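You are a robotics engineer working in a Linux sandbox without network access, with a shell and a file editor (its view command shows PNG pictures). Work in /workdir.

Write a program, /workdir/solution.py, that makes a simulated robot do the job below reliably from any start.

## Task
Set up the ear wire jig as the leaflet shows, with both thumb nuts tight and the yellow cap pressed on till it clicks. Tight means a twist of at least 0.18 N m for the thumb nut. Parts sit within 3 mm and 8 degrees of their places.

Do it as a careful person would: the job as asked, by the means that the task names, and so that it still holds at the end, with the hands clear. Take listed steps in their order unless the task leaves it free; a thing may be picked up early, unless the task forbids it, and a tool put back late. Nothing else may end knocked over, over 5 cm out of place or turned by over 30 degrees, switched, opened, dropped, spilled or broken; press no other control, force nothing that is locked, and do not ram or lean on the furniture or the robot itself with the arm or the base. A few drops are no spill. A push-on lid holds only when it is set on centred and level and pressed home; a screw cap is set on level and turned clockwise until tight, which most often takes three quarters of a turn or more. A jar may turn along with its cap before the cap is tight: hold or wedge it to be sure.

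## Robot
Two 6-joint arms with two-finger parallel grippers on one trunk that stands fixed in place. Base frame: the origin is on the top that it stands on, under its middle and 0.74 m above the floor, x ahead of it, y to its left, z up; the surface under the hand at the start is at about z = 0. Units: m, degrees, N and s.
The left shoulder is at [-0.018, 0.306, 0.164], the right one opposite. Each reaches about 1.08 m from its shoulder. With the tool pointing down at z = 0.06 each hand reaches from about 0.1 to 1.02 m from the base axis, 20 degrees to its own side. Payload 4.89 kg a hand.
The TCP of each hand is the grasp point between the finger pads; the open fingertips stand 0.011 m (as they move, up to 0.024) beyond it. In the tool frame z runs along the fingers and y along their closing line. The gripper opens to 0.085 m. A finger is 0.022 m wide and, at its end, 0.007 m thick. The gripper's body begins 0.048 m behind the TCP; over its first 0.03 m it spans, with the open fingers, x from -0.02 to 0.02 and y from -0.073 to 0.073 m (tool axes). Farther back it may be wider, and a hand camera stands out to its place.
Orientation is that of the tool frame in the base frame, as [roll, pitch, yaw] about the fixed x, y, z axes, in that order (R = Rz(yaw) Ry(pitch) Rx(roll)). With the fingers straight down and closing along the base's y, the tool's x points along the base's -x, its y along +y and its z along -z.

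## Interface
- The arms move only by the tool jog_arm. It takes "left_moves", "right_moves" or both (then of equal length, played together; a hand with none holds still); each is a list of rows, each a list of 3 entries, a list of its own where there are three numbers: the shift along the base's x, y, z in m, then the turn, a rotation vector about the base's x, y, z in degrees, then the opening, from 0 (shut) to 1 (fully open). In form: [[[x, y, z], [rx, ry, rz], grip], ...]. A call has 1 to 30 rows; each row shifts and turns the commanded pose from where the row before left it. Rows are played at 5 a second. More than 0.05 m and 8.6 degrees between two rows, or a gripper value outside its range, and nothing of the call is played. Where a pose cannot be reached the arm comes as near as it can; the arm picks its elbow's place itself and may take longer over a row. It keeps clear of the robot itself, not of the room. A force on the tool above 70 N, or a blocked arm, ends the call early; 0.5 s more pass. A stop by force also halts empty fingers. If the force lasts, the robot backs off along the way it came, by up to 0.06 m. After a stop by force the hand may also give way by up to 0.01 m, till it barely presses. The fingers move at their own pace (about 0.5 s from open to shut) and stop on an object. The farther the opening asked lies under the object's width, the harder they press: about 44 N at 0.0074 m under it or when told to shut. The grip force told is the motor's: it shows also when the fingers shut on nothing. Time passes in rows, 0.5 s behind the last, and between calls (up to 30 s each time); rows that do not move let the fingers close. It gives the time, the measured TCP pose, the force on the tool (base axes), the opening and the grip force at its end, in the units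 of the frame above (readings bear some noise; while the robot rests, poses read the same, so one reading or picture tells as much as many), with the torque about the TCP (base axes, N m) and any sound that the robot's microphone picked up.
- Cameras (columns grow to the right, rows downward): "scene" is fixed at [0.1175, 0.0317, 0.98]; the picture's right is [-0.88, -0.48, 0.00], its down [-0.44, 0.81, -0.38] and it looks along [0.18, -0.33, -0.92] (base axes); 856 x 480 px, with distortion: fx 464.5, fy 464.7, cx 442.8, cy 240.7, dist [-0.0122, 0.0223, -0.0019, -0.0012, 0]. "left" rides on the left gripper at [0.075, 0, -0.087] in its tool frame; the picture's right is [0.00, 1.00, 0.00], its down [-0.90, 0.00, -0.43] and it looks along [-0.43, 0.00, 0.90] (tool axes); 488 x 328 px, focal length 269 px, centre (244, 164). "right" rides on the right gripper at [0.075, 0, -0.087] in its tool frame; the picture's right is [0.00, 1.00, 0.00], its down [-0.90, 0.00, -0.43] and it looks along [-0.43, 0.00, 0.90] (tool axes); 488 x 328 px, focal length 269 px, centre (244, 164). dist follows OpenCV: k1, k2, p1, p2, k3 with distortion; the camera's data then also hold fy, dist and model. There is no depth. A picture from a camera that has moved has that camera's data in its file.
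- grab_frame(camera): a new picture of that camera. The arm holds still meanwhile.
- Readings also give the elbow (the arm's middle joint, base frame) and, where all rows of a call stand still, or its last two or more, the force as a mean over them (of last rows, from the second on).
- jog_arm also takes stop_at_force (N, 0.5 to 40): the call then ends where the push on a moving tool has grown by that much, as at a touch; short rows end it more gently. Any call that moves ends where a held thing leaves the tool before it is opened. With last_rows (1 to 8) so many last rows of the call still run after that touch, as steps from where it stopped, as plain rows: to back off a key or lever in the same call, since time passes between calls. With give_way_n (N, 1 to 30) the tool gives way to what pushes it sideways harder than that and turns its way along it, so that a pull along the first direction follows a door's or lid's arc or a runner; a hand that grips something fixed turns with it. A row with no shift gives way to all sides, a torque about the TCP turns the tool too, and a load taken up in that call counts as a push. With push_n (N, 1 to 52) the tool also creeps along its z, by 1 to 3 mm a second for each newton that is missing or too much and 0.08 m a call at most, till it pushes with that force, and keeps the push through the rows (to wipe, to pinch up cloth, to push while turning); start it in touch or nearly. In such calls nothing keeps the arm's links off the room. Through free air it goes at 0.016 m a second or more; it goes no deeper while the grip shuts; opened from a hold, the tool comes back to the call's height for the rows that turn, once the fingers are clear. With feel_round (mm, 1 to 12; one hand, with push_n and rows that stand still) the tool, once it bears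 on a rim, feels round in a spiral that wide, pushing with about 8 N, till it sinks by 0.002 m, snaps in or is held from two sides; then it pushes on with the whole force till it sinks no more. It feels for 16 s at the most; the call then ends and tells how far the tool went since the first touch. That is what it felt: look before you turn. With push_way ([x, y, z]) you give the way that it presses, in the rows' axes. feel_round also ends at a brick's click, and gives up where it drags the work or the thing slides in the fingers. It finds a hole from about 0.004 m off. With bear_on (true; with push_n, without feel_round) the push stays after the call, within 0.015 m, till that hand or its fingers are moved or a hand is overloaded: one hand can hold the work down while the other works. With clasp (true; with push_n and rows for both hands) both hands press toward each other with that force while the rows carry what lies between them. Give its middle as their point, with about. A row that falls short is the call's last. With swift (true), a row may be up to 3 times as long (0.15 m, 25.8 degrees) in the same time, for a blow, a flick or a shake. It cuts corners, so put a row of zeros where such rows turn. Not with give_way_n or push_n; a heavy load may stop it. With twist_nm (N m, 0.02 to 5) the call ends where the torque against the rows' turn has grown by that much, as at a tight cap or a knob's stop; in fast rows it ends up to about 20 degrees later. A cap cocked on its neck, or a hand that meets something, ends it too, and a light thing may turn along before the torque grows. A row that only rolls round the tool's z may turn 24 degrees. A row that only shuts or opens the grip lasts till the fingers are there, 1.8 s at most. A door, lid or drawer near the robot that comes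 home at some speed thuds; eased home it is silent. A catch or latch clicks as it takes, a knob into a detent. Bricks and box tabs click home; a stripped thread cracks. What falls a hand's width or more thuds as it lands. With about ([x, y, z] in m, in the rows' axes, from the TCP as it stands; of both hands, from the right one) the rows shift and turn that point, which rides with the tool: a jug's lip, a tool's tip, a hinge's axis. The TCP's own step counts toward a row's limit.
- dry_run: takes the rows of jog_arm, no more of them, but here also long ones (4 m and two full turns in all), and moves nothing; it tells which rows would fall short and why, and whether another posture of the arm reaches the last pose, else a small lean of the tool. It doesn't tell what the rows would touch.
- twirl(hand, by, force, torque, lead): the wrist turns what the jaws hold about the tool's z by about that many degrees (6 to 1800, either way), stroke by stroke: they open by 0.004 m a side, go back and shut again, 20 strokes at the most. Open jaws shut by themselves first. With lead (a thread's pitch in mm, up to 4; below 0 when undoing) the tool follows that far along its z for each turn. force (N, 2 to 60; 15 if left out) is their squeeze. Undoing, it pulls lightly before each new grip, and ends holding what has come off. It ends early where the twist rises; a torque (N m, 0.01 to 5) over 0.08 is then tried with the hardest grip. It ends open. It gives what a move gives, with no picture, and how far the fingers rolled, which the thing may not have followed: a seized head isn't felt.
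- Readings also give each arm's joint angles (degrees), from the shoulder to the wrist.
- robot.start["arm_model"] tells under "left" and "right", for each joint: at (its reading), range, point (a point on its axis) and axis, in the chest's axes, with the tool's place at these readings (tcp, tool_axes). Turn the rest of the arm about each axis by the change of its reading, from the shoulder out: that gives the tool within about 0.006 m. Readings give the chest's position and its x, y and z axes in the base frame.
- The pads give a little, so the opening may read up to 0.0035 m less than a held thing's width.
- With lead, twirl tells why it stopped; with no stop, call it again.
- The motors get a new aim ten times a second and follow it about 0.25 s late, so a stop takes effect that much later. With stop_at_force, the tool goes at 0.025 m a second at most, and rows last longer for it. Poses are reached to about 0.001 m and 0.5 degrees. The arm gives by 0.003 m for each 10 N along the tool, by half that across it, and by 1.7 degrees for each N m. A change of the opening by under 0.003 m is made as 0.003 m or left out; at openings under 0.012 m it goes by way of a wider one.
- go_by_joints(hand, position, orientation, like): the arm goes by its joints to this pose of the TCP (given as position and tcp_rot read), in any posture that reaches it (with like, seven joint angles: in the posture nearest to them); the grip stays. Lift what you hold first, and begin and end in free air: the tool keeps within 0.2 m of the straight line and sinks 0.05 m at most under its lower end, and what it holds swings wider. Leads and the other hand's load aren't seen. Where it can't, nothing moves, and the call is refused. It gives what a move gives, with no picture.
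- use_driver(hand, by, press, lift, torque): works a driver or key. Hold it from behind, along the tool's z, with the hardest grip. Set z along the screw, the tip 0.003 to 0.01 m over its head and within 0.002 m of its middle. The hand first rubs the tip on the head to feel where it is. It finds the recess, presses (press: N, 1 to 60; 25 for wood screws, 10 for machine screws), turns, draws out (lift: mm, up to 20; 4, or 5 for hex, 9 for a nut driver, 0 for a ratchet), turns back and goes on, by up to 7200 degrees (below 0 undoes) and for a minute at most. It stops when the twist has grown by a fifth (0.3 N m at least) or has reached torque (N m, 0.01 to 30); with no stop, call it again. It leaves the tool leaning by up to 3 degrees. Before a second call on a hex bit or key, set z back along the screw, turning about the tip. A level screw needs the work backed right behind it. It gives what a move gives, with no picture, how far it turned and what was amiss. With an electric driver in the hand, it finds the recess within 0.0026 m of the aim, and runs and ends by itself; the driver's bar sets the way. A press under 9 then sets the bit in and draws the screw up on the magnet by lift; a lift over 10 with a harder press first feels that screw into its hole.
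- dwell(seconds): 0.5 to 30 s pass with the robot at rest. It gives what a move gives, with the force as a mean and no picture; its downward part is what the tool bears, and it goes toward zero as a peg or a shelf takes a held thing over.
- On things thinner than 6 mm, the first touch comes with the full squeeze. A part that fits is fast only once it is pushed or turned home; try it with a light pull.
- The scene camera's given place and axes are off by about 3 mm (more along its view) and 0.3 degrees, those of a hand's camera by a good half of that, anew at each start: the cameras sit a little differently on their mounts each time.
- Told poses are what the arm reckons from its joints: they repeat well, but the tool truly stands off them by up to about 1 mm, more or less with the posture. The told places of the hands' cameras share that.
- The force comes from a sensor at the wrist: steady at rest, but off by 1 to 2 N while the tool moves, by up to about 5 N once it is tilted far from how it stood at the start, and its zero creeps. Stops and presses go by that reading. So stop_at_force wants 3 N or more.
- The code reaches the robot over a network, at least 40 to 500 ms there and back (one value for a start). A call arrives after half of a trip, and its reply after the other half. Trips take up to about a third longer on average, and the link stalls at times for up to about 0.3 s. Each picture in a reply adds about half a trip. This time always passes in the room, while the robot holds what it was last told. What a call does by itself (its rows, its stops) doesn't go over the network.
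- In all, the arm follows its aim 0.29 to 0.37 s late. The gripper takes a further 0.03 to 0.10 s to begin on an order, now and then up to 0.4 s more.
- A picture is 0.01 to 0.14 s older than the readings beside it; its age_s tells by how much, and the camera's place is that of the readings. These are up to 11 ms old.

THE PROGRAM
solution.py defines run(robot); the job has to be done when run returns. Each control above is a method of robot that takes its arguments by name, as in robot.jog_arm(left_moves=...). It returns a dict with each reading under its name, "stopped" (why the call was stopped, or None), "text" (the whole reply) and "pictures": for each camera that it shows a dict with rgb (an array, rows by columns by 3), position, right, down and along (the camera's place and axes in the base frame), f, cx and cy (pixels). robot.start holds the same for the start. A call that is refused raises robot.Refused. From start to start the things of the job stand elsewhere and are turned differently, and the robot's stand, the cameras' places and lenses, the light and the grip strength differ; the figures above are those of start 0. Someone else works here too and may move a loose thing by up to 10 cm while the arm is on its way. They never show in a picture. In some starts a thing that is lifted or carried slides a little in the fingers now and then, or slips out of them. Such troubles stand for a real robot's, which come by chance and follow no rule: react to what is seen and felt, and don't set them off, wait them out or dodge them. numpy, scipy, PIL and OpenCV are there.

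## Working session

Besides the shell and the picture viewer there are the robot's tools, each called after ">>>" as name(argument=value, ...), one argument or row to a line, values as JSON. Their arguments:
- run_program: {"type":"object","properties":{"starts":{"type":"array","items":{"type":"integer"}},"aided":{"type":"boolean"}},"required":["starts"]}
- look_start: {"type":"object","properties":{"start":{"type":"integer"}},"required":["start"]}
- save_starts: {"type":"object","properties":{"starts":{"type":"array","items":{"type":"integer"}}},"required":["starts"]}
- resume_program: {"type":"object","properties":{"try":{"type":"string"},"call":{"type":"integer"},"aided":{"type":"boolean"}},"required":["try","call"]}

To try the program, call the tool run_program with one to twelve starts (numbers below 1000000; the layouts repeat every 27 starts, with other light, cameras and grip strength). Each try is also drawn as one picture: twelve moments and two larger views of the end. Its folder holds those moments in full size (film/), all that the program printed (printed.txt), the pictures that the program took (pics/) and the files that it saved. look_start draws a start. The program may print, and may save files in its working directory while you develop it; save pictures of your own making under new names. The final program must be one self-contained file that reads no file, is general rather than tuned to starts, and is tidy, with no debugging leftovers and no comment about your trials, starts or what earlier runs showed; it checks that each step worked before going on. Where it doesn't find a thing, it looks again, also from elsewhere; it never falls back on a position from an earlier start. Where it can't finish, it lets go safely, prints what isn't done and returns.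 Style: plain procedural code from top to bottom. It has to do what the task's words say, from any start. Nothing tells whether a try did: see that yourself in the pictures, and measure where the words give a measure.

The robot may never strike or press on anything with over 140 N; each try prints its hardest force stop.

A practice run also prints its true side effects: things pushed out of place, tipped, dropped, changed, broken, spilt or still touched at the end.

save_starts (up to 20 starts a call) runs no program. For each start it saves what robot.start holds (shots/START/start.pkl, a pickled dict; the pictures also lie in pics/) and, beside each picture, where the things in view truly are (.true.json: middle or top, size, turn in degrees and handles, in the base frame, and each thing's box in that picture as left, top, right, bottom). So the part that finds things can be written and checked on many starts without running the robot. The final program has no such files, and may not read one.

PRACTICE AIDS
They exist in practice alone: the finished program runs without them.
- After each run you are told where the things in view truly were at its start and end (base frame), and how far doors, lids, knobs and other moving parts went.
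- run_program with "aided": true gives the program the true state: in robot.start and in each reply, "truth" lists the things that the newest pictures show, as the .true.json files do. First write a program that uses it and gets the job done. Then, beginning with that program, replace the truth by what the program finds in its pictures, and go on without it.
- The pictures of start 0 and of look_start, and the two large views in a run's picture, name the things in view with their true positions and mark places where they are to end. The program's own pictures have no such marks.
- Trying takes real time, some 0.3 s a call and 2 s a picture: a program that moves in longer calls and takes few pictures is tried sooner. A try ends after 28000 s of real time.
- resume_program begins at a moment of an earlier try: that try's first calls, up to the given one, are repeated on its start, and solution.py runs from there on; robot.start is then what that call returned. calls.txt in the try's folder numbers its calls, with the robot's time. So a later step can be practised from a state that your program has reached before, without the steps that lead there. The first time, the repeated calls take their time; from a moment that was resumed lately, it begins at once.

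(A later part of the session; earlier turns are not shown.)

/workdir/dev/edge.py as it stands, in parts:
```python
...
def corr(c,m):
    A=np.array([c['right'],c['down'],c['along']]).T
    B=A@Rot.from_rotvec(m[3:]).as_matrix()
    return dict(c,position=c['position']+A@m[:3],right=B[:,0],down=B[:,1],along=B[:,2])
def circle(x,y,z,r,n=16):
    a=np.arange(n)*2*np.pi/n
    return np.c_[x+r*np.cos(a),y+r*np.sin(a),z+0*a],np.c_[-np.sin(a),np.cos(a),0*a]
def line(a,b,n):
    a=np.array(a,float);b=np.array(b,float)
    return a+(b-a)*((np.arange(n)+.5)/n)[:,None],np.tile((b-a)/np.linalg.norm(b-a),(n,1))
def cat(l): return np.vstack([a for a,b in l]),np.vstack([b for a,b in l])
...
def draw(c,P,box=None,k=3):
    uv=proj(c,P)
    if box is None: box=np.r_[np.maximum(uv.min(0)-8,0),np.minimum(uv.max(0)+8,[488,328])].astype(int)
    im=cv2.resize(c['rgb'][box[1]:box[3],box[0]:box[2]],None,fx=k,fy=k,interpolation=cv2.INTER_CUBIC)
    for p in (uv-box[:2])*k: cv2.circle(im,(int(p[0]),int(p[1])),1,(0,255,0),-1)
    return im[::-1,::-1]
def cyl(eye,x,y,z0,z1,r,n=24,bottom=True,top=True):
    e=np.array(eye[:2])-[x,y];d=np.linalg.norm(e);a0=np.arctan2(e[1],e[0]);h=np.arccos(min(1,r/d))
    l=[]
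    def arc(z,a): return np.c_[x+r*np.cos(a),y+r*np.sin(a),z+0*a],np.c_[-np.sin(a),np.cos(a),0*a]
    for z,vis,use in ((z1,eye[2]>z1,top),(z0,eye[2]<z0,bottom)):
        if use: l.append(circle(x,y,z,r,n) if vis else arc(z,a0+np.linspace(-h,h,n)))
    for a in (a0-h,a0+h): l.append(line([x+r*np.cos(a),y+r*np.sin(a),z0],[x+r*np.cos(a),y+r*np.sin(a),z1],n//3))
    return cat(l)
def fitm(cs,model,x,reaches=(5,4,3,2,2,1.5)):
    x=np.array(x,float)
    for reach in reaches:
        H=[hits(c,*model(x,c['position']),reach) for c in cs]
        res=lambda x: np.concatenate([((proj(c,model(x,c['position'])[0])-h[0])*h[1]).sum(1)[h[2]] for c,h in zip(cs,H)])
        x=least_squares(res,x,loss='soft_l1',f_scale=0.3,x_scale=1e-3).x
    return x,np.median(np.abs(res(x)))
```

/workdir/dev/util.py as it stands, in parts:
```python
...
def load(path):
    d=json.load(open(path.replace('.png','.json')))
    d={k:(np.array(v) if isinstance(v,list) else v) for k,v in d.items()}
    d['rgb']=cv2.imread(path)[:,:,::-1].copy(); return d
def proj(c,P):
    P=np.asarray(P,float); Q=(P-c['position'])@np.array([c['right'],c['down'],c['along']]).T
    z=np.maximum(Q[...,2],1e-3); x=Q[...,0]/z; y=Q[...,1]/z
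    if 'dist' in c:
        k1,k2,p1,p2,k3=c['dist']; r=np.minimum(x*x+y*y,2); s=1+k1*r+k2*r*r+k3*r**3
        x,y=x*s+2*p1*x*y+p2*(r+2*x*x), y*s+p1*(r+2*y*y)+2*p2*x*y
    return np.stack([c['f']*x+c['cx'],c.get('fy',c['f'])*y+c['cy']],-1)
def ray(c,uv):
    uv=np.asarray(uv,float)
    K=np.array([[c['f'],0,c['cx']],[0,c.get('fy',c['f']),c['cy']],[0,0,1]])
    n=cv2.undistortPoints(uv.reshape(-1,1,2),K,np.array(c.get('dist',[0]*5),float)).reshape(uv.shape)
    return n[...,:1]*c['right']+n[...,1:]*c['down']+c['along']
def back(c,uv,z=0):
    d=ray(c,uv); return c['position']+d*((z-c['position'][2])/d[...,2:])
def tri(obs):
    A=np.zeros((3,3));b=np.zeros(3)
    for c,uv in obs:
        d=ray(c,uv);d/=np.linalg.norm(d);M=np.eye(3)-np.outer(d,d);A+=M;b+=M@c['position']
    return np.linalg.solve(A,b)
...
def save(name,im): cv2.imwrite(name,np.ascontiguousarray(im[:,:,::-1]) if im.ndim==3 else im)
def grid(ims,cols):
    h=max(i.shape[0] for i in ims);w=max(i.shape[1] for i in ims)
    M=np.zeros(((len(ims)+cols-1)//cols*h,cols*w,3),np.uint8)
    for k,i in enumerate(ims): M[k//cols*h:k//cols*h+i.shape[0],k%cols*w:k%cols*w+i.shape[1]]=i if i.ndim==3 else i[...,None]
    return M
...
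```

>>> run_program(
  starts=[19],
)

```text
start 19: the program ran to its end; ended at 469 s after 85 calls; force stops 1, the hardest at 70 N; side effects: none; picture: runs/008_start19/film.png
truly, at the start (base frame, m): large former middle [0.32, -0.69, 0.017], turned 116.0 degrees; small former middle [0.235, -0.651, 0.011], turned 106.0 degrees; stop peg middle [0.368, -0.651, 0.017], turned -32.0 degrees; stop peg middle [0.23, -0.267, 0.006], turned 91.0 degrees; stop peg middle [0.195, -0.361, 0.017], turned -95.0 degrees; wire guide middle [0.182, -0.081, 0.006], turned -161.0 degrees; bending lever middle [0.462, -0.274, 0.013], turned -86.0 degrees; nylon roller middle [0.451, -0.021, 0.007], turned 160.0 degrees; thumb nut middle [0.391, -0.18, 0.008], turned 161.0 degrees; thumb nut middle [0.422, -0.112, 0.008], turned -34.0 degrees; pivot cap middle [0.175, -0.178, 0.008], turned 11.0 degrees; ladybird eye middle [0.491, 0.056, 0.007], turned 90.0 degrees; ladybird eye middle [0.491, 0.106, 0.007], turned 90.0 degrees; ladybird head middle [0.427, 0.075, 0.006], turned -90.0 degrees; ladybird spot middle [0.491, 0.158, 0.007], turned 90.0 degrees; leaflet middle [0.613, -0.288, 0.133], turned -93.0 degrees
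truly, at the end (base frame, m): large former middle [0.32, -0.69, 0.017], turned 116.0 degrees; small former middle [0.235, -0.651, 0.011], turned 106.0 degrees; stop peg middle [0.368, -0.651, 0.017], turned -32.0 degrees; stop peg middle [0.168, -0.24, 0.007], turned 88.0 degrees; stop peg middle [0.195, -0.361, 0.017], turned -95.0 degrees; wire guide middle [0.317, -0.247, 0.026], turned -90.0 degrees; bending lever middle [0.377, -0.372, 0.033], turned -90.0 degrees; nylon roller middle [0.376, -0.326, 0.041], turned -176.0 degrees; thumb nut middle [0.351, -0.248, 0.039], turned 156.0 degrees; thumb nut middle [0.283, -0.248, 0.039], turned -46.0 degrees; pivot cap middle [0.377, -0.295, 0.041], turned 17.0 degrees; leaflet middle [0.613, -0.288, 0.133], turned -93.0 degrees; leaf plaque middle [0.373, 0.38, 0.018], turned -90.0 degrees; leaflet middle [0.63, 0.38, 0.133], turned -90.0 degrees; ladybird spot middle [0.491, 0.21, 0.007], turned 90.0 degrees; ladybird collar middle [0.426, 0.18, 0.006], turned -90.0 degrees
move left [0.4  0.35 0.3 ] err [ 0.  -0.5 -0.2] [-0.2 -0.2 -0. ] F [-0.2, -0.2, -0.1] t 2.6 q [-11.2, -24.0, 0.0, 115.6, 91.8, 89.8, -11.1]
```

```bash
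cd /workdir; cat runs/008_start19/log.txt | sed 's/the force on the tool changed by as much as was asked; the commanded pose now lies on the row.s line, as far along as the tool got/FORCE/'
```

```text
grip [-1.1 -0.2  1.2] z 0.0277 [-179.8, 0.0, 108.3] [-0.2, 0.4, 0.1] [-0.06, -0.03, 0.0] 0.0239 21.3 15.2 []
lift [-1.5 -0.2  0.5] z 0.1005 [-179.8, 0.0, 108.3] [0.3, 0.6, -1.0] [-0.1, 0.05, 0.0] 0.0239 21.0 16.4 []
hover [-0.7 -0.8  0.8] z 0.0753 [-179.7, 0.1, 179.7] [-0.3, 0.1, -0.8] [-0.01, -0.06, 0.01] 0.0239 20.0 20.1 []
down [ 0.1 -0.3 16. ] z 0.0595 [-179.7, 0.0, 179.7] [-0.1, 0.1, 0.7] [0.0, -0.02, 0.0] 0.0239 20.8 23.9 ["stopped in row 14 (right hand): FORCE"]
feel [ -0.8   0.7 -12.6] z 0.0469 [-179.7, 0.1, -179.9] [-0.6, -0.2, 1.2] [0.0, -0.08, 0.0] 0.0239 20.9 29.8 ['the right tool went since the first touch: [-0.0011, 0.0009, -0.0125]', 'stopped in row 1 (right hand): it sank and bears again, or is held from two sides; the commanded pose is now the measured one']
open [-0.7  0.8  0. ] z 0.0469 [-179.7, 0.1, 180.0] [-0.2, 0.0, 0.9] [0.01, -0.03, 0.01] 0.0403 0.2 31.1 []
grip [-1.   0.3  0.4] z 0.0289 [-179.7, 0.1, -180.0] [-0.4, -0.2, 0.9] [-0.03, -0.06, 0.01] 0.0239 20.9 37.5 []
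lift [-0.7  0.6  0.9] z 0.1009 [-179.8, 0.1, -180.0] [-0.2, -0.1, -0.4] [0.02, -0.04, -0.01] 0.0239 21.0 38.8 []
hover [-1.2  1.   0.6] z 0.0771 [-179.7, 0.1, -180.0] [0.1, 0.2, 0.4] [-0.02, 0.01, 0.01] 0.0239 20.5 41.1 []
down [-0.8  0.3  9.6] z 0.0671 [-179.7, 0.1, -180.0] [0.2, 0.1, 0.8] [-0.07, 0.01, 0.0] 0.0239 20.9 43.8 ["stopped in row 9 (right hand): FORCE"]
twirl [-0.1  0.4 -1.4] z 0.0657 [-179.5, 0.3, 179.9] [-0.1, -0.2, 0.1] [0.03, -0.02, 0.0] 0.0376 0.2 73.7 ['fingers rolled: 360.0', 'strokes: 4']
twirl [ 0.4  0.7 -4.5] z 0.0626 [179.7, 0.2, 40.5] [0.6, 0.0, 0.3] [-0.01, 0.08, 0.0] 0.0376 0.0 139.6 ['fingers rolled: 1040.0', 'strokes: 7']
twirl [ 0.5  0.4 -6.9] z 0.0602 [-179.2, 0.2, 176.8] [0.4, 0.3, 0.0] [-0.06, 0.04, -0.01] 0.0363 0.1 207.9 ['fingers rolled: 741.0', 'strokes: 7', 'stopped: the twist at the wrist rose to the torque asked for']
grip [0.  0.4 0.1] z 0.0286 [-179.3, 0.3, -179.8] [0.4, 0.5, 0.1] [-0.07, 0.05, 0.0] 0.0256 20.9 214.9 []
lift [-0.6 -0.1  0.3] z 0.1003 [-179.3, 0.2, -179.8] [0.4, -0.1, -0.7] [0.01, 0.07, -0.02] 0.0256 20.6 216.1 []
hover [-0.7  0.3  0.6] z 0.0771 [-179.3, 0.3, -179.8] [0.3, 0.3, -0.1] [-0.06, 0.04, 0.02] 0.0256 20.2 219.0 []
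down [-0.6  0.5  9.1] z 0.0666 [-179.3, 0.2, -179.8] [-0.5, 0.2, 0.4] [-0.06, 0.06, -0.02] 0.0252 20.3 221.8 ["stopped in row 9 (right hand): FORCE"]
twirl [-0.5  0.5 -1.4] z 0.0652 [-178.8, 0.6, -180.0] [0.2, -0.8, 0.0] [0.09, 0.03, -0.01] 0.0384 0.0 251.5 ['fingers rolled: 360.0', 'strokes: 4']
twirl [-0.2  0.9 -4.7] z 0.0619 [178.7, 0.9, 40.5] [0.5, -0.4, 1.0] [0.05, 0.07, -0.01] 0.0376 0.0 317.3 ['fingers rolled: 1040.0', 'strokes: 7']
twirl [-0.2  0.4 -7.8] z 0.0588 [-179.1, -0.2, -149.6] [0.1, 0.1, 0.3] [-0.02, 0.02, 0.01] 0.0376 0.1 386.6 ['fingers rolled: 772.0', 'strokes: 7', 'stopped: the twist at the wrist rose to the torque asked for']
grip [-0.1 -0.4  0.1] z 0.0266 [-179.1, -0.5, 94.1] [0.1, 0.4, 1.1] [-0.04, 0.08, 0.01] 0.012 20.5 395.1 []
lift [-0.6 -0.5 -0.3] z 0.0997 [-179.0, -0.6, 94.1] [0.0, 0.6, -0.8] [-0.06, 0.01, 0.0] 0.012 20.5 396.3 []
hover [-0.7 -0.3  0.4] z 0.0719 [-179.1, -0.2, 89.8] [0.5, 0.8, -0.1] [-0.08, 0.07, 0.01] 0.012 21.0 399.0 []
down [-0.2  0.2  3.3] z 0.0468 [-179.2, -0.3, 89.8] [0.1, 0.4, 0.5] [-0.09, -0.03, 0.03] 0.012 21.0 404.1 ["stopped in row 19 (right hand): FORCE"]
open [-0.3  0.2  0. ] z 0.0468 [-179.2, -0.3, 89.9] [0.3, 0.6, 1.1] [-0.09, 0.05, 0.0] 0.0304 0.1 405.4 []
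grip [-1.7 -0.6 -0.2] z 0.0273 [-179.1, 0.0, 179.7] [0.8, -0.2, 1.1] [0.02, 0.11, -0.01] 0.0216 20.8 412.9 []
lift [-1.2 -0.2 -0.2] z 0.0998 [-179.1, -0.3, 179.7] [0.0, 0.5, 0.2] [-0.08, 0.0, -0.01] 0.0216 20.9 414.2 []
hover [-0.7 -0.4  0.4] z 0.0729 [-179.1, -0.3, 179.7] [0.7, 0.7, 0.7] [-0.12, 0.1, 0.01] 0.0216 20.7 417.3 []
down [-1.3  0.3  4.1] z 0.0606 [-179.1, -0.3, 179.7] [-0.2, 0.7, 1.2] [-0.07, 0.05, 0.01] 0.0216 21.0 420.3 ["stopped in row 10 (right hand): FORCE"]
push [-1.   0.3 -0.5] z 0.0601 [-179.1, -0.2, 179.7] [-3.8, 1.2, 14.6] [-0.06, 0.09, 0.01] 0.0212 20.9 422.4 []
push [-0.2  0.2 -4.1] z 0.0565 [-179.3, -0.1, 179.8] [-3.6, 1.3, 23.8] [0.1, 0.14, 0.03] 0.0212 20.7 424.4 []
push [-0.2  0.2 -4.2] z 0.0564 [-179.4, -0.1, 179.8] [-5.9, 0.7, 31.5] [0.15, 0.2, 0.08] 0.0212 20.5 426.5 []
push [-0.1  0.1 -4.1] z 0.0565 [-179.6, -0.2, 179.8] [-0.3, 0.2, 2.5] [-0.06, 0.06, 0.01] 0.0212 21.4 427.7 ['stops so far: 1, the hardest at 70 N', 'stopped in row 3 (right hand): the force on the tool passed its limit at 70 N (the readings are from after the stop); the commanded pose is now the measured one']
ease [-0.3  0.   0.4] z 0.0569 [-179.6, -0.1, 179.8] [0.4, 0.1, 0.8] [-0.04, 0.04, 0.0] 0.0212 20.8 428.8 ['stops so far: 1, the hardest at 70 N']
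open [-0.5  0.   0. ] z 0.0565 [-179.6, -0.1, 179.8] [0.2, 0.1, 0.7] [-0.04, 0.02, 0.0] 0.0403 0.1 430.0 ['stops so far: 1, the hardest at 70 N']
grip [-0.3  0.1  0.4] z 0.0279 [-179.7, -0.1, 179.8] [0.6, -0.1, 0.8] [-0.01, 0.09, 0.01] 0.0189 20.6 437.0 ['stops so far: 1, the hardest at 70 N']
lift [-0.5  0.1  0.7] z 0.1007 [-179.7, -0.1, 179.8] [0.8, 0.1, 0.9] [-0.03, 0.12, -0.01] 0.0189 20.7 438.2 ['stops so far: 1, the hardest at 70 N']
hover [-0.2  0.1  0.6] z 0.0791 [-179.5, -0.1, -90.1] [0.1, -0.1, 0.9] [-0.01, 0.01, 0.02] 0.0189 20.9 442.6 ['stops so far: 1, the hardest at 70 N']
down [-0.3 -0.  17.7] z 0.0742 [-179.5, -0.1, -90.1] [0.6, 0.2, 1.5] [-0.05, 0.05, 0.01] 0.0189 20.9 445.0 ['stops so far: 1, the hardest at 70 N', "stopped in row 7 (right hand): FORCE"]
feel [-0.9  2.1 -0.4] z 0.0738 [-179.7, -0.4, -91.3] [-2.1, -1.6, 10.0] [-0.08, 0.1, -0.01] 0.0189 21.2 462.4 ['the right tool went since the first touch: [-0.0008, 0.0019, -0.0003]', 'stops so far: 1, the hardest at 70 N']
open [-0.9  2.2 -0.1] z 0.0737 [-179.7, -0.4, -91.3] [0.6, 0.0, 1.2] [-0.02, 0.07, 0.0] 0.0349 0.1 464.1 ['stops so far: 1, the hardest at 70 N']
```

```bash
cd /workdir/dev; python3 -c "
from edge import *
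cal=np.load('cal19.npy')
fs=sorted(glob.glob('../runs/008_start19/pics/*right.png'))[1:]
print([os.path.basename(f)[:3] for f in fs])
ims=[]
for i in [0,1,2,5,-4,-3,-2,-1]:
    f=fs[i];im=load(f)['rgb'][::-1,::-1].copy(); cv2.putText(im,os.path.basename(f),(3,15),0,0.6,(255,255,0),1); ims.append(im)
R=Rot.from_rotvec([0,0,-1.5003]).as_matrix();t=np.array([.4571,-.19828,0])
for n in ['137','140','087','040']:
    c=corr(load('../runs/005_start19/pics/'+n+'_right.png'),cal[:6])
    P=cyl((c['position']-t)@R,0.042,0,0.0116,0.0256,0.003)[0]@R.T+t
    ims.append(draw(c,P,k=9))
save('m1.png',grid(ims,4))
"
```

```text
['014', '028', '030', '033', '036', '039', '048', '050', '053', '056', '059', '067', '078', '094', '101']
```

View /workdir/dev/m1.png

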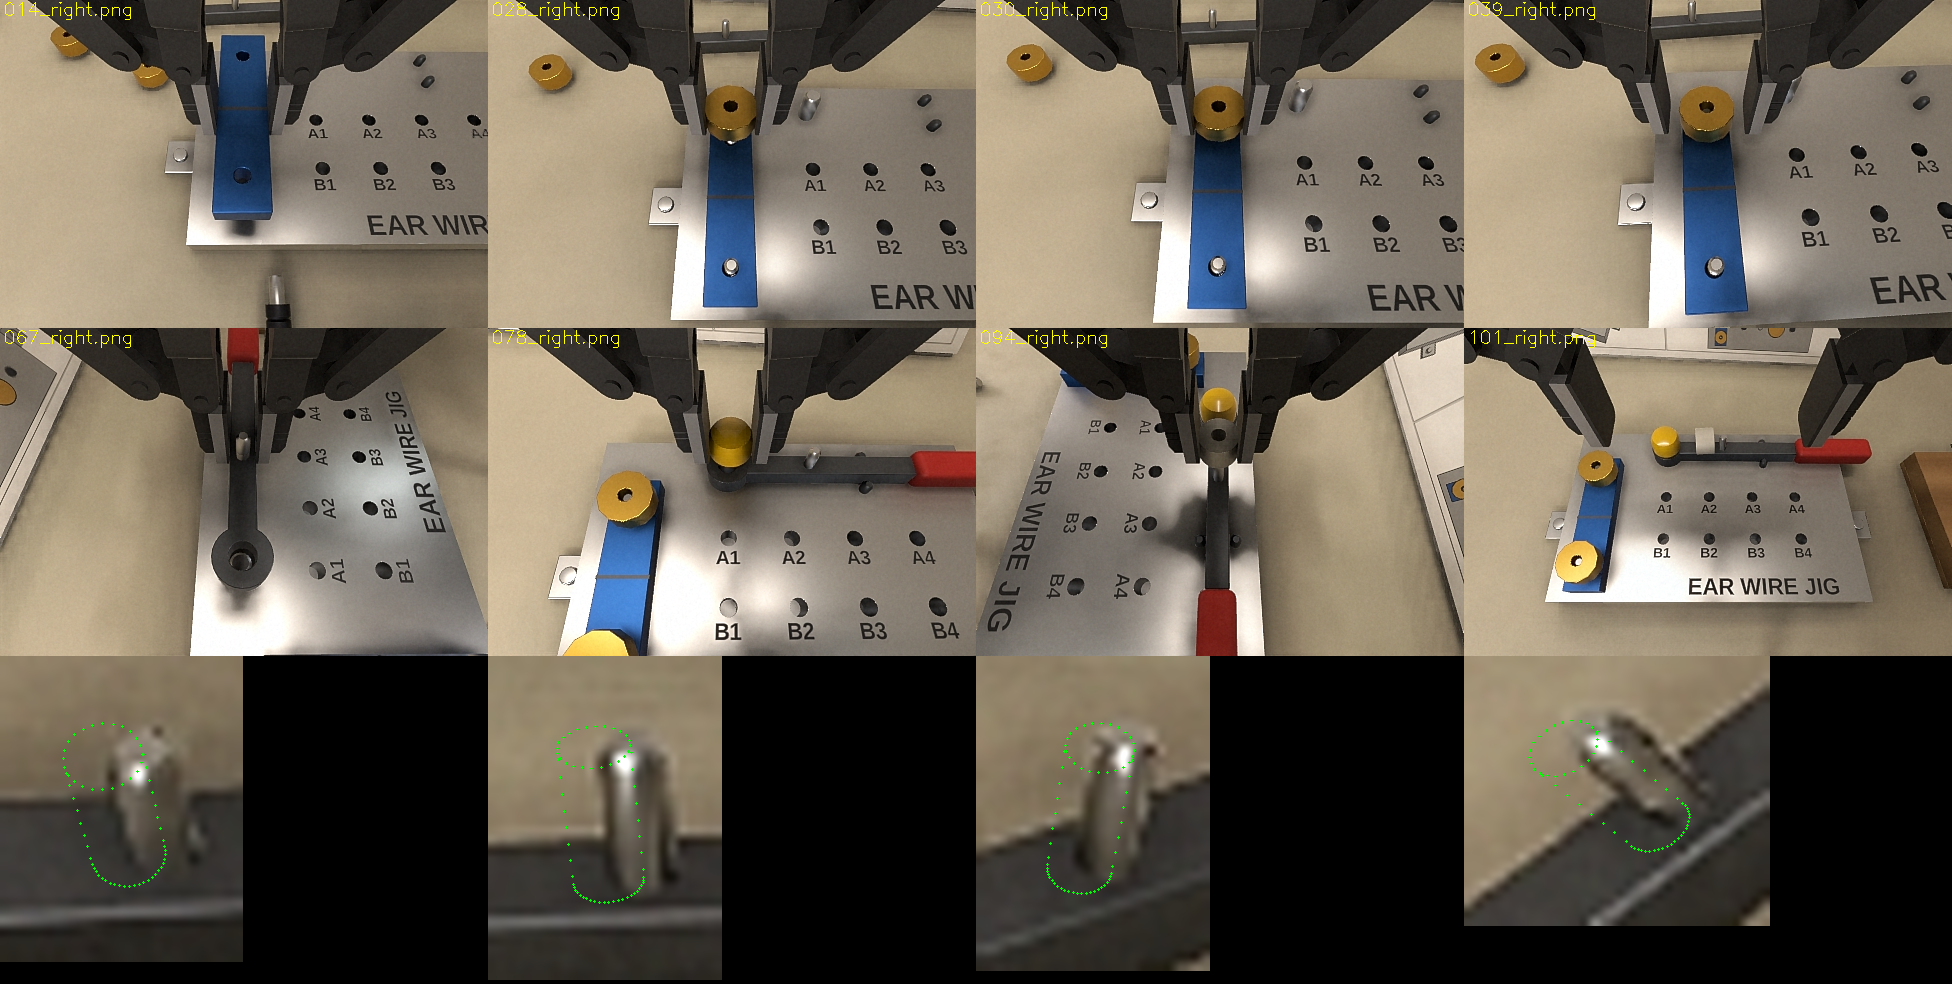

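```bash
cd /workdir
cd dev; cat > meas4.py <<'E'
from edge import *
def cam(s,n='scene'): return load(f'../shots/{s}/pics/000_{n}.png')
# pole
Ns=[];ds=[]
for s,a,b in ((14,(432,335),(512,0)),(23,(397,345),(415,0)),(4,(178,288),(0,327)),(10,(502,480),(812,0))):
    c=cam(s);n=np.cross(ray(c,a),ray(c,b));n/=np.linalg.norm(n);Ns.append(n);ds.append(n@c['position'])
Ns=np.array(Ns);ds=np.array(ds)
for z in (0.1,0.6): print(z,np.linalg.lstsq(Ns[:,:2],ds-Ns[:,2]*z,rcond=None)[:2])
D='../runs/005_start19/pics/';cal=np.load('cal19.npy')
C=lambda s:[corr(load(D+n+'_right.png'),cal[:6]) for n in s.split()]
c=C('076')[0]
f=lambda x,y:(back(c,(487.5-(x-976),327.5-(y-1312)),0.0196)[:2]-cal[6:8]).round(4)
print([f(*p) for p in [(1168,1438),(1287,1438),(1140,1559),(1305,1562),(1191,1462),(1185,1520),(1254,1451),(1260,1486),(1267,1534)]])
def m(x,e):
    a,b,z=x[2:5];t=np.array([x[0],x[1],0])
    P,T=cat([line([-a,-b,z],[a,-b,z],20),line([a,-b,z],[a,b,z],20),line([a,b,z],[-a,b,z],20),line([-a,b,z],[-a,-b,z],20)]+[circle(x[5],k*x[6],z,x[9]) for k in(-1,1)]+[circle(x[7],k*x[8],z,x[9]) for k in(-1,0,1)]);return P+t,T
x,e=fitm(C('076 080 066 033 084 030'),m,[0.331,-0.58,0.057,0.07,0.0196,0.029,0.035,-0.03,0.045,0.0045]);x[:2]-=cal[6:8];print((x*1000).round(1),e)
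c=C('073')[0];print([(back(c,(487.5-(x-488),327.5-(y-1312)),0.002)[:2]-cal[6:8]).round(4) for x,y in[(727,1588),(761,1588)]])
# leaflet corners (start 0)
D0='../runs/004_start0/pics/';L=lambda n:load(D0+n+'_right.png')
g=lambda col,row,x,y:(488-(x/1.35-488*col),328-(y/1.35-328*row))
print('foot left',tri([(L('010'),g(0,1,183,816)),(L('020'),g(0,2,124,1172))]),'foot right',tri([(L('015'),g(2,1,1787,819)),(L('017'),g(1,2,1189,1175))]))
print('top right',tri([(L('003'),g(2,0,1806,11)),(cam(0),(330,33))]),'foot right',tri([(L('017'),g(1,2,1189,1175)),(cam(0),(404,139))]))
ims=[]
for n,p in (('005',[0.38,-0.2,0.2]),('007',[0.38,-0.2,0.2]),('014',[0.38,-0.2,0.2])):
    c=load(D+n+'_left.png');X,Z=np.meshgrid(np.arange(.12,-.12,-.0004),np.arange(.2,-.04,-.0004))
    uv=proj(c,np.stack([X,0*X,Z],-1)+p).astype(np.float32);im=cv2.remap(c['rgb'],uv[...,0],uv[...,1],cv2.INTER_CUBIC);im=(255*(im/255)**.6).astype(np.uint8)
    im[::25,::5]=(0,255,0);im[::5,::25]=(0,255,0);im[500]=255;im[:,300]=255;ims.append(im)
save('m1.png',grid(ims,3))
E
python3 meas4.py
```

```text
0.1 (array([ 0.03562561, -0.04813812]), array([0.00049795]))
0.6 (array([-0.12572473,  0.03067225]), array([0.00068319]))
[array([ 0.0504, -0.3108]), array([-0.0701, -0.3115]), array([ 0.0505, -0.1783]), array([-0.0582, -0.1766]), array([ 0.0243, -0.2746]), array([ 0.0237, -0.2099]), array([-0.0348, -0.2907]), array([-0.0358, -0.2448]), array([-0.0359, -0.198 ])]
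[  -0.4 -245.2   58.3   67.4   19.6   28.2   32.4  -31.    45.6   -0. ] 0.2157184354190069
[array([0.0018, 0.1316]), array([-0.0205,  0.1316])]
foot left [ 0.53124473 -0.08592895  0.00473175] foot right [ 0.52942709 -0.50809281  0.00406859]
top right [ 0.67559322 -0.51092942  0.26769345] foot right [ 0.52320519 -0.50729542  0.01080195]
```

View /workdir/dev/m1.png

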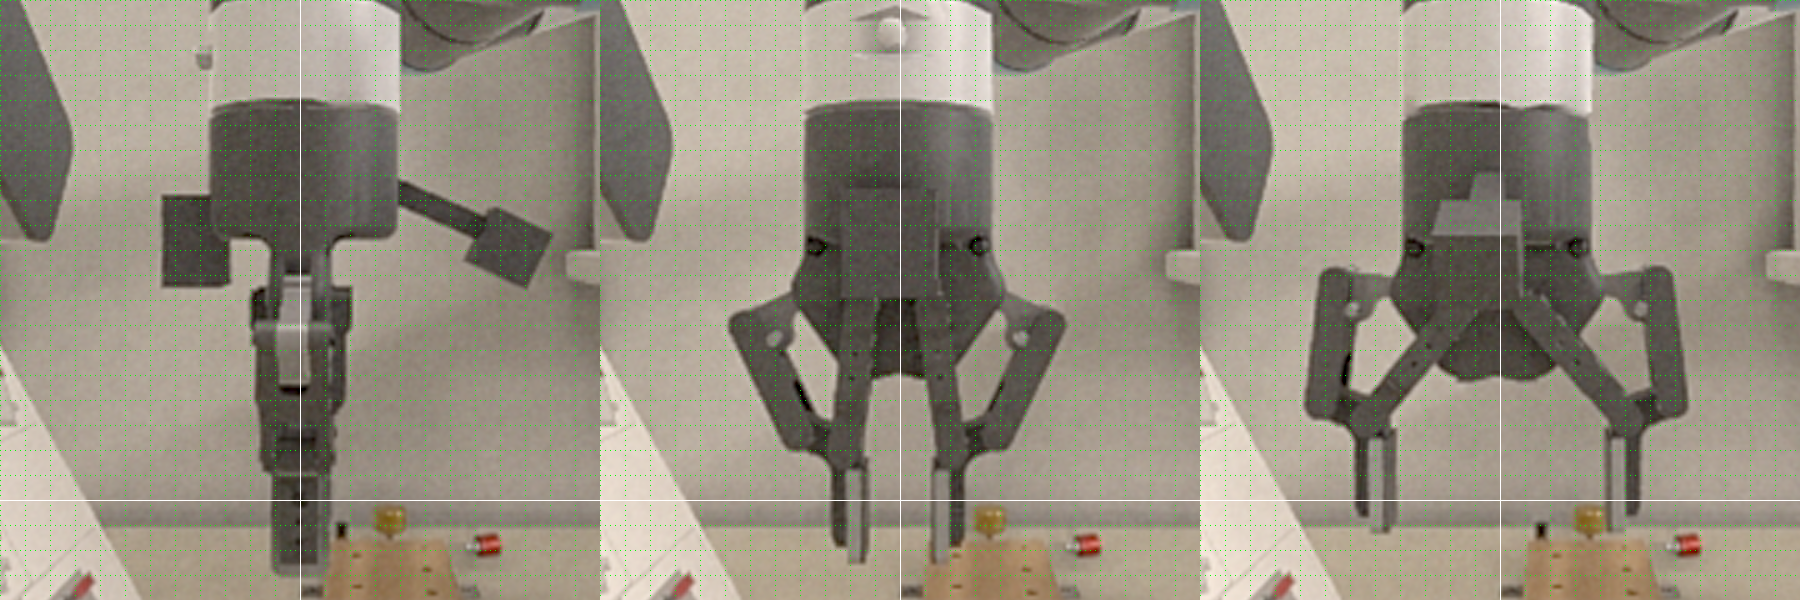

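```bash
cd /workdir; mkdir -p dev/src; cat > dev/src/a_geometry.py <<'E'
"""Sets up the ear wire jig with the right arm and its hand camera.

The program finds the jig's plate, surveys the bench, and then takes the leaflet's steps in their
order: find the part, plan a grasp that suits both its present place and its seat, carry it over,
feel it home, fasten it, and look whether it sits.  Poses are 4 x 4 matrices in the base frame.
Lengths are in metres, except in the drawings made with block() and drum(), which are in mm.
"""
import itertools

import cv2
import numpy as np
from scipy.optimize import least_squares
from scipy.sparse.csgraph import dijkstra
from scipy.spatial.transform import Rotation

# ---------------------------------------------------------------- poses and solids

MM = 0.001
UP = np.array([0.0, 0.0, 1.0])
inverse = np.linalg.inv


def length(v):
    return np.sqrt(np.einsum("...i,...i", v, v))


def unit(v):
    return v / np.maximum(length(v), 1e-12)[..., None]


def angle_between(a, b):
    return np.degrees(np.arccos(np.clip((unit(a) * unit(b)).sum(-1), -1, 1)))


def pose(x=0.0, y=0.0, z=0.0, roll=0.0, pitch=0.0, yaw=0.0):
    T = np.eye(4)
    T[:3, :3] = Rotation.from_euler("xyz", [roll, pitch, yaw], degrees=True).as_matrix()
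    T[:3, 3] = x, y, z
    return T


def shifted(T, shift):
    T = T.copy()
    T[..., :3, 3] += shift
    return T


def nudge(step):
    """The pose made of a shift and a rotation vector."""
    T = np.eye(4)
    T[:3, :3] = cv2.Rodrigues(np.asarray(step[3:], float))[0]
    T[:3, 3] = step[:3]
    return T


def apply(T, points):
    return np.asarray(points, float) @ T[:3, :3].T + T[:3, 3]


def turn_between(a, b):
    """The rotation vector, in degrees about the base axes, from pose a to pose b."""
    return Rotation.from_matrix(b[:3, :3] @ a[:3, :3].T).as_rotvec(degrees=True)


def block(x0, x1, y0, y1, z0, z1):
    """A solid is (pose of its middle, half sizes, whether it is round about its z)."""
    low, high = np.array([x0, y0, z0]) * MM, np.array([x1, y1, z1]) * MM
    return pose(*(low + high) / 2), (high - low) / 2, False


def drum(x, y, radius, z0, z1):
    return block(x - radius, x + radius, y - radius, y + radius, z0, z1)[:2] + (True,)


def placed(T, solids):
    return [(T @ middle, half, is_round) for middle, half, is_round in solids]


def distance(solid, points):
    """Signed distance from points to a solid."""
    T, half, is_round = solid
    x, y, z = np.moveaxis(np.abs((points - T[:3, 3]) @ T[:3, :3]), -1, 0)
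    over = np.array([np.hypot(x, y) - half[0], z - half[2]] if is_round
                    else [x - half[0], y - half[1], z - half[2]])
    return np.sqrt((np.maximum(over, 0) ** 2).sum(0)) + np.minimum(over.max(0), 0)


def first_hit(solids, eye, rays):
    """How many ray lengths from the eye each ray meets one of the solids (inf for none)."""
    nearest = np.full(rays.shape[:-1], np.inf)
    for T, half, is_round in solids:
        start = (eye - T[:3, 3]) @ T[:3, :3]
        way = np.moveaxis(rays @ T[:3, :3], -1, 0) + 1e-12
        enter, leave = 0.0, np.inf
        for i in (2,) if is_round else (0, 1, 2):
            middle, spread = -start[i] / way[i], half[i] / np.abs(way[i])
            enter, leave = np.maximum(enter, middle - spread), np.minimum(leave, middle + spread)
        if is_round:
            square = way[0] ** 2 + way[1] ** 2
            middle = -(start[0] * way[0] + start[1] * way[1]) / square
            spread = np.sqrt(np.maximum(middle ** 2 - (start[:2] @ start[:2] - half[0] ** 2) / square, 0))
            enter, leave = np.maximum(enter, middle - spread), np.minimum(leave, middle + spread)
        nearest = np.where((enter < leave) & (enter < nearest), enter, nearest)
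    return nearest


E
cat > dev/src/b_drawings.py <<'E'
# ---------------------------------------------------------------- drawings

# The jig's frame lies on the bench under the plate's middle: x to the far side, y to the left.
PLATE_TOP = 0.020
PLATE = block(-69, 69, -110, 110, 0, 20)
RACK = block(-59, 58, -312.5, -177.5, 0, 20)
HOLES = {row + str(i + 1): (x, 34 - 34 * i) for row, x in (("A", 8), ("B", -26)) for i in range(4)}
POSTS = [drum(21, 82, 3, 20, 43), drum(-47, 82, 3, 20, 43), drum(47, 34, 5, 20, 40),
         drum(56.8, -45, 3, 20, 27), drum(37.2, -45, 3, 20, 27)]
LUGS = [block(-21, 3, -132, 132, 0, 2.5), drum(-9, 122, 5, 0, 6), drum(-9, -122, 5, 0, 6),
        block(-81, 80, -257, -233, 0, 2.5), drum(-70, -245, 5, 0, 6), drum(70, -245, 5, 0, 6)]
BENCH = block(-390, 420, -410, 1400, -100, 0)
WALLS = [block(-2000, 2000, -900, -425, -800, 2000), block(450, 900, -900, 2000, -800, 2000),
         block(-2000, -208, -500, -197, 253, 291), block(-2000, -225, -500, -405, 253, 2000)]

# The leaflet's frame lies in the middle of its foot, x up its face and z out of it.
LEAFLET_LEAN = 61.5
LEAFLET = block(0, 300, -211, 211, -8, 0)

# Each part stands on z = 0 of its own frame.  Its first solid has the part's colour.  Bores are
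# (x, y, radius, z, side that they open to); holds are (x, y, z, width, height) of where to grip.
PIN = drum(0, 0, 3.9, 0, 13.5)
KINDS = {
    "wire guide": dict(
        colour="blue", round=False, solids=[block(-50, 50, -12, 12, 0, 12)],
        bores=[(x, 0, 3.6, z, side) for x in (-34, 34) for z, side in ((12, 1), (0, -1))],
        holds=[(x, 0, 6, 24, 12) for x in (0, -18, 18, -36, 36)]),
    "thumb nut": dict(
        colour="gold", round=True, solids=[drum(0, 0, 12.6, 4, 15), drum(0, 0, 7, 0, 4)],
        bores=[(0, 0, 3.3, 15, 1), (0, 0, 3.3, 0, -1)], holds=[(0, 0, 9.5, 25.5, 11)]),
    "bending lever": dict(
        colour="red", round=False,
        solids=[block(104.5, 164, -7.5, 7.5, 0, 15.5), block(10, 104.5, -6, 6, 0, 12),
                drum(0, 0, 12, 0, 12), drum(45, 0, 3, 12, 26)],
        bores=[(0, 0, 5.4, 12, 1), (0, 0, 5.4, 0, -1)],
        holds=[(x, 0, 6, 12, 12) for x in (57, 42, 72, 88, 28)] + [(130, 0, 8, 16, 16)]),
    "pivot cap": dict(
        colour="gold", round=True, solids=[drum(0, 0, 10.8, 0, 13.2)],
        bores=[(0, 0, 5, 0, -1)], holds=[(0, 0, 6.6, 22, 13)]),
    "nylon roller": dict(
        colour="white", round=True, solids=[drum(0, 0, 9.9, 0, 14)],
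        bores=[(0, 0, 3.4, 14, 1), (0, 0, 3.4, 0, -1)], holds=[(0, 0, 7, 20, 14)]),
    "small former": dict(
        colour="red", round=True, solids=[drum(0, 0, 10.8, 13.5, 33.3), PIN],
        bores=[], holds=[(0, 0, 24, 22, 20)]),
    "large former": dict(
        colour="gold", round=True, solids=[drum(0, 0, 16.7, 13.5, 33.5), PIN],
        bores=[], holds=[(0, 0, 24, 34, 20)]),
    "stop peg": dict(
        colour="black", round=True, solids=[drum(0, 0, 6.4, 13.5, 32.8), PIN],
        bores=[], holds=[(0, 0, 24, 13, 20)]),
}

# What the leaflet shows, in its order: each part and its seat in the jig's frame.
STEPS = [
    ("wire guide", pose(-0.013, 0.082, 0.020)),
    ("thumb nut", pose(0.021, 0.082, 0.032)),
    ("thumb nut", pose(-0.047, 0.082, 0.032)),
    ("bending lever", pose(0.047, 0.034, 0.020, yaw=-90)),
    ("pivot cap", pose(0.047, 0.034, 0.032)),
    ("nylon roller", pose(0.047, -0.011, 0.032)),
] + [(kind, pose(*np.array(HOLES[hole]) * MM, 0.006)) for kind, hole in (
    ("small former", "A2"), ("large former", "B3"),
    ("stop peg", "B1"), ("stop peg", "A4"), ("stop peg", "B4"))]


E
cat > dev/src/c_robot.py <<'E'
# ---------------------------------------------------------------- the robot's shape

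SHOULDER = np.array([0.06, -0.42, 0.164])
UPPER_ARM, FOREARM, SIDESTEP, WRIST, HAND = 0.425, 0.392, 0.134, 0.1, 0.242
JOINTS_LOW = np.radians([-165, -90, 10, -60, 22, -168])
JOINTS_HIGH = np.radians([165, 107, 161, 265, 158, 168])
JOINT_WEIGHTS = np.array([0.45, 0.35, 0.35, 0.2, 0.2, 0.08])
DOWN = pose(pitch=180)
FULLY_OPEN = 0.085
CAMERA_AT = np.array([0.075, 0, -0.087])
TRUNK = [drum(60, -420, 78, 0, 30), drum(60, -420, 70, 0, 70), drum(60, -420, 63, 0, 228),
         drum(0, 0, 45, 0, 70), block(-100, 74, -30, 30, 60, 108), drum(-10, 0, 35, 100, 900),
         drum(60, 420, 78, 0, 228), block(-150, 125, 215, 480, 100, 650)]


def joints_for(T):
    """The right arm's six joint angles for tool poses, and whether the joints allow them."""
    x, z = T[..., :3, 0], T[..., :3, 2]
    wrist = T[..., :3, 3] - HAND * z - SHOULDER
    radius = np.maximum(length(wrist[..., :2]), SIDESTEP)
    pan = np.arctan2(wrist[..., 1], wrist[..., 0]) - np.arcsin(SIDESTEP / radius)
    ahead = np.stack([np.cos(pan), np.sin(pan), 0 * pan], -1)
    side = np.cross(UP, ahead)
    link = unit(np.cross(z, side))
    out, high = ((wrist - WRIST * link) * ahead).sum(-1), (wrist - WRIST * link)[..., 2]
    bend = (out ** 2 + high ** 2 - UPPER_ARM ** 2 - FOREARM ** 2) / (2 * UPPER_ARM * FOREARM)
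    elbow = np.arccos(np.clip(bend, -1, 1))
    lift = np.arctan2(out, high) - np.arctan2(FOREARM * np.sin(elbow), UPPER_ARM + FOREARM * np.cos(elbow))
    q = np.stack([pan, lift, elbow, lift + elbow + np.arctan2(link[..., 2], (link * ahead).sum(-1)),
                  np.radians(angle_between(z, side)),
                  np.arctan2((x * np.cross(link, z)).sum(-1), -(x * link).sum(-1))], -1)
    return q, (radius > 0.17) & ((q > JOINTS_LOW) & (q < JOINTS_HIGH)).all(-1)


def arm_at(q):
    """The tool poses and the links, as (one end, other end, radius), at rows of joint angles."""
    pan, lift, elbow, bend, lean, roll = np.moveaxis(q, -1, 0)[..., None]
    ahead = np.concatenate([np.cos(pan), np.sin(pan), 0 * pan], -1)
    side = np.cross(UP, ahead)
    upper, fore, link = (np.sin(a) * ahead + np.cos(a) * UP
                         for a in (lift, lift + elbow, lift + elbow - bend + np.pi / 2))
    z = np.sin(lean) * np.cross(side, link) + np.cos(lean) * side
    x = np.sin(roll) * np.cross(link, z) - np.cos(roll) * link
    knee = SHOULDER + UPPER_ARM * upper
    first = knee + FOREARM * fore
    second = first + SIDESTEP * side
    third = second + WRIST * link
    T = np.tile(np.eye(4), q.shape[:-1] + (1, 1))
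    T[..., :3, :] = np.stack([x, np.cross(z, x), z, third + HAND * z], -1)
    return T, [(SHOULDER, SHOULDER + 0.158 * side, 0.06),
               (SHOULDER + 0.138 * side, knee + 0.138 * side, 0.05),
               (knee + 0.02 * side, knee + 0.15 * side, 0.06),
               (knee, first, 0.042),
               (first - 0.018 * side, second, 0.044),
               (second - 0.018 * link, third, 0.043),
               (third - 0.02 * z, third + 0.1 * z, 0.042)]


def fingertip(opening):
    """How far the fingertips stand beyond the TCP."""
    return np.sqrt(0.0575 ** 2 - (opening / 2 - 0.0057) ** 2) - 0.033


def hand_balls(opening):
    """Balls (x, y, z, radius) in the tool frame that outline the gripper and its camera."""
    pad, tip = opening / 2 / MM, fingertip(opening) / MM
    half = [(x, pad + y, tip - back, 0) for x in (-11, -5.5, 0, 5.5, 11) for y in (0, 7.5)
            for back in (0, 5, 10, 16, 23, 30, 37)] + [(x, pad + 3.7, tip, 0) for x in (-11, 0, 11)]
    for share in np.linspace(0, 1, 7):
        half += [(x * (7 + 6 * share), pad + 12 + 19 * share, tip - 6 - 40 * share, 0) for x in (-1, 0, 1)]
    for share in np.linspace(0, 1, 4):
        half += [(0, pad + 25 + share * (31 - 0.75 * pad), tip - 51 - 43 * share, 10)]
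        half += [(x, pad + 7 + share * (6 - pad), (tip - 45) * (1 - share) - 77 * share, 8) for x in (-12, 12)]
    half += [(0, 10, -65, 17), (0, 27, -86, 18), (-41, 6, -97, 17), (-41, 6, -111, 17)]
    half += [(27 * np.cos(a), 27 * np.sin(a), -115, 13) for a in np.radians([18, 54, 90, 126, 162])]
    middle = [(83, 0, -101, 21), (55, 0, -118, 10)]
    return np.vstack([half, np.array(half) * [1, -1, 1, 1], middle]) * MM


def part_balls(kind, T):
    """Points on a part's outline, as balls without size."""
    points = []
    for middle, half, is_round in placed(T, KINDS[kind]["solids"]):
        if is_round:
            rim = [(np.cos(a), np.sin(a)) for a in np.radians(range(0, 360, 30))]
        else:
            rim = [(x, y) for x in np.linspace(-1, 1, 12) for y in (-1, 0, 1)]
        points += list(apply(middle, [(x, y, z) * half for x, y in rim for z in (-1, 1)]))
    return np.c_[points, np.zeros(len(points))]


def gap_to_solids(points, radii, solids, enough=0.03):
    """For each row of balls, the least gap to the solids; gaps beyond enough are not told apart."""
    gap = np.full(len(points), enough)
    centres = points.mean(1)
    spans = (length(points - centres[:, None]) + radii).max(1)
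    for solid in solids:
        rows = np.flatnonzero(distance(solid, centres) - spans < enough)
        top = solid[0][2, 3] + np.abs(solid[0][2, :3]) @ solid[1]
        low = np.flatnonzero((points[rows, :, 2] - radii < top + enough).any(0))
        if len(low):
            gap[rows] = np.minimum(gap[rows], (distance(solid, points[rows][:, low]) - radii[low]).min(1))
    return gap


def carried(T, balls):
    """The middles of balls that ride on the tool, for rows of tool poses."""
    return balls[:, :3] @ T[:, :3, :3].transpose(0, 2, 1) + T[:, None, :3, 3]


def arm_gap(s, q):
    """For rows of joint angles, the room that is left beyond the arm's safety margins."""
    T, links = arm_at(q)
    hand = hand_balls(FULLY_OPEN)
    hand = hand[(hand[:, 3] > 0.009) | (hand[:, 2] > 0.01)]
    shares = np.linspace(0, 1, 9)[:, None]
    points = np.concatenate([a[:, None] + shares * (b - a)[:, None] for a, b, _ in links], 1)
    radii = np.repeat([radius for _, _, radius in links], len(shares))
    room = gap_to_solids(points, radii, s["room"] + s["leaflet"] + s["fixtures"][:2]) - 0.012
    bench = (points[..., 2] - radii).min(1) - 0.05
    outer = 4 * len(shares)
    points = np.concatenate([points[:, outer:], carried(T, hand)], 1)
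    radii = np.r_[radii[outer:], hand[:, 3]]
    gaps = [room, bench, gap_to_solids(points[:, :-len(hand)], radii[:-len(hand)], TRUNK) - 0.015]
    for a, b, radius in links[:2]:
        offsets, span = points - a[:, None], (b - a)[:, None]
        along = np.clip((offsets * span).sum(-1) / (span * span).sum(-1), 0, 1)
        gaps.append((length(offsets - along[..., None] * span) - radii).min(1) - radius - 0.015)
    return np.min(gaps, axis=0)


def obstacles(s, but=()):
    """All solids that the hand has to keep clear of, leaving out the things in but."""
    solids = TRUNK + s["room"] + s["leaflet"] + s["fixtures"]
    for thing in s["loose"] + s["seated"]:
        if not any(thing is other for other in but):
            solids = solids + thing["solids"]
    return solids


def load_balls(s):
    """The outline of the hand as it is now, with what it holds."""
    if not s["held"]:
        return hand_balls(s["opening"])
    return np.vstack([hand_balls(s["held"]["width"]), part_balls(s["held"]["kind"], s["held"]["pose"])])


def clearance(s, T, balls, solids):
    """For rows of tool poses, the gap between the balls and the solids; -1 where the arm can't be."""
    q, allowed = joints_for(T)
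    gap = np.full(len(T), -1.0)
    if allowed.any():
        allowed[allowed] = arm_gap(s, q[allowed]) > 0
    if allowed.any():
        gap[allowed] = gap_to_solids(carried(T[allowed], balls), balls[:, 3], solids)
    return gap


E
cat > solution.py <<'E'
E
cat dev/src/[a-c]*.py > solution.py; cat >> solution.py <<'E'
def run(robot):
    import pickle
    r=robot.start
    def rows(a,b,n): return [[((b[:3,3]-a[:3,3])/n).tolist(),(turn_between(a,b)/n).tolist(),1.0]]*n
    P=lambda r,h:pose(*r[h+'_position'],*r[h+'_tcp_rot'])
    robot.jog_arm(left_moves=rows(P(r,'left'),pose(0.42,0.5,0.4)@DOWN,16))
    H=pose(0.4,-0.35,0.2)@DOWN
    robot.jog_arm(right_moves=rows(P(r,'right'),H,16))
    rng=np.random.default_rng(0);out=[]
    s=dict(room=[],leaflet=[],fixtures=[])
    while len(out)<130:
        pole=len(out)>=100
        az=rng.uniform(-60,75);z=rng.choice([0.03,0.03,0.08,0.2]);d=np.array([np.cos(np.radians(az)),np.sin(np.radians(az)),0])
        t=rng.uniform(0,360)
        R=pose(yaw=t)@pose(pitch=rng.choice([0,15,30,45]))@pose(yaw=rng.uniform(0,360))@DOWN
        c=np.array([0,0,z]) if pole else np.array([0.06,-0.42,z])
        A=shifted(R,c+(0.25 if pole else 0.36)*d);B=shifted(R,c+(0.01 if pole else 0.08)*d)
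        q,ok=joints_for(A[None]);qh=joints_for(H[None])[0]
        if not ok[0] or abs(q[0,5])>2.3: continue
        Q=np.linspace(qh[0],q[0],5)[1:]
        if arm_gap(s,Q).min()<0.005: continue
        Ts=[H]+list(arm_at(Q)[0])
        rr=sum([rows(a,b,1) for a,b in zip(Ts,Ts[1:])],[])+rows(A,B,26)
        out.append((A,B,robot.dry_run(right_moves=rr)['text'],pole))
    pickle.dump(out,open('dry.pkl','wb'))
E
python3 -c "
exec(open('solution.py').read())
q,ok=joints_for(pose(0.4085,-0.1293,0.0734)@pose(yaw=-110)@pose(pitch=-35)@DOWN);print(np.degrees(q),ok,arm_at(q)[0].round(3))"
```

```text
[ 33.35996193  22.44595774 104.60399955  97.72063413 110.0172009
 148.64836342] True [[ 0.28   0.94  -0.196  0.408]
 [ 0.77  -0.342 -0.539 -0.129]
 [-0.574  0.    -0.819  0.073]
 [ 0.     0.     0.     1.   ]]
```

>>> run_program(
  starts=[4],
)

```text
start 4: the program crashed; ended at 8 s after 2 calls; force stops 0; side effects: none; picture: runs/009_start4/film.png
truly, at the start (base frame, m): large former middle [0.097, -0.696, 0.017], turned -119.0 degrees; small former middle [0.463, -0.469, 0.017], turned -93.0 degrees; stop peg middle [0.367, -0.719, 0.006], turned 0.0 degrees; stop peg middle [0.43, -0.583, 0.006], turned 89.0 degrees; wire guide middle [0.326, -0.359, 0.006], turned -138.0 degrees; bending lever middle [0.163, -0.594, 0.013], turned -88.0 degrees; nylon roller middle [0.48, -0.558, 0.007], turned 76.0 degrees; thumb nut middle [0.219, -0.281, 0.008], turned -149.0 degrees; pivot cap middle [0.195, -0.213, 0.008], turned -140.0 degrees; ladybird collar middle [0.426, -0.07, 0.006], turned -90.0 degrees; left wing case middle [0.312, -0.067, 0.006], turned -90.0 degrees; ladybird spot middle [0.491, -0.04, 0.007], turned 90.0 degrees; ladybird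 spot middle [0.491, -0.092, 0.007], turned 90.0 degrees; right wing case middle [0.312, -0.163, 0.006], turned -90.0 degrees; ladybird head middle [0.427, -0.175, 0.006], turned -90.0 degrees; ladybird eye middle [0.491, -0.144, 0.007], turned 90.0 degrees
truly, at the end (base frame, m): large former middle [0.097, -0.696, 0.017], turned -119.0 degrees; small former middle [0.463, -0.469, 0.017], turned -93.0 degrees; stop peg middle [0.367, -0.719, 0.006], turned 0.0 degrees; stop peg middle [0.43, -0.583, 0.006], turned 89.0 degrees; wire guide middle [0.326, -0.359, 0.006], turned -138.0 degrees; bending lever middle [0.163, -0.594, 0.013], turned -88.0 degrees; nylon roller middle [0.48, -0.558, 0.007], turned 76.0 degrees; thumb nut middle [0.219, -0.281, 0.008], turned -149.0 degrees; pivot cap middle [0.195, -0.213, 0.008], turned -140.0 degrees; ladybird head middle [0.427, -0.175, 0.006], turned -90.0 degrees; ladybird eye middle [0.491, -0.194, 0.007], turned 90.0 degrees; right wing case middle [0.312, -0.163, 0.006], turned -90.0 degrees; ladybird eye middle [0.491, -0.144, 0.007], turned 90.0 degrees; ladybird spot middle [0.491, -0.092, 0.007], turned 90.0 degrees; ladybird collar middle [0.426, -0.07, 0.006], turned -90.0 degrees; left wing case middle [0.312, -0.067, 0.006], turned -90.0 degrees
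Traceback (most recent call last):
  File "solution.py", line 351, in run
    if arm_gap(s,Q).min()<0.005: continue
       ~~~~~~~^^^^^
  File "solution.py", line 289, in arm_gap
    points = np.concatenate([a[:, None] + shares * (b - a)[:, None] for a, b, _ in links], 1)
                             ~~~~~~~~~~~^~~~~~~~~~~~~~~~~~~~~~~~~~~
ValueError: operands could not be broadcast together with shapes (3,1) (4,9,3)
```

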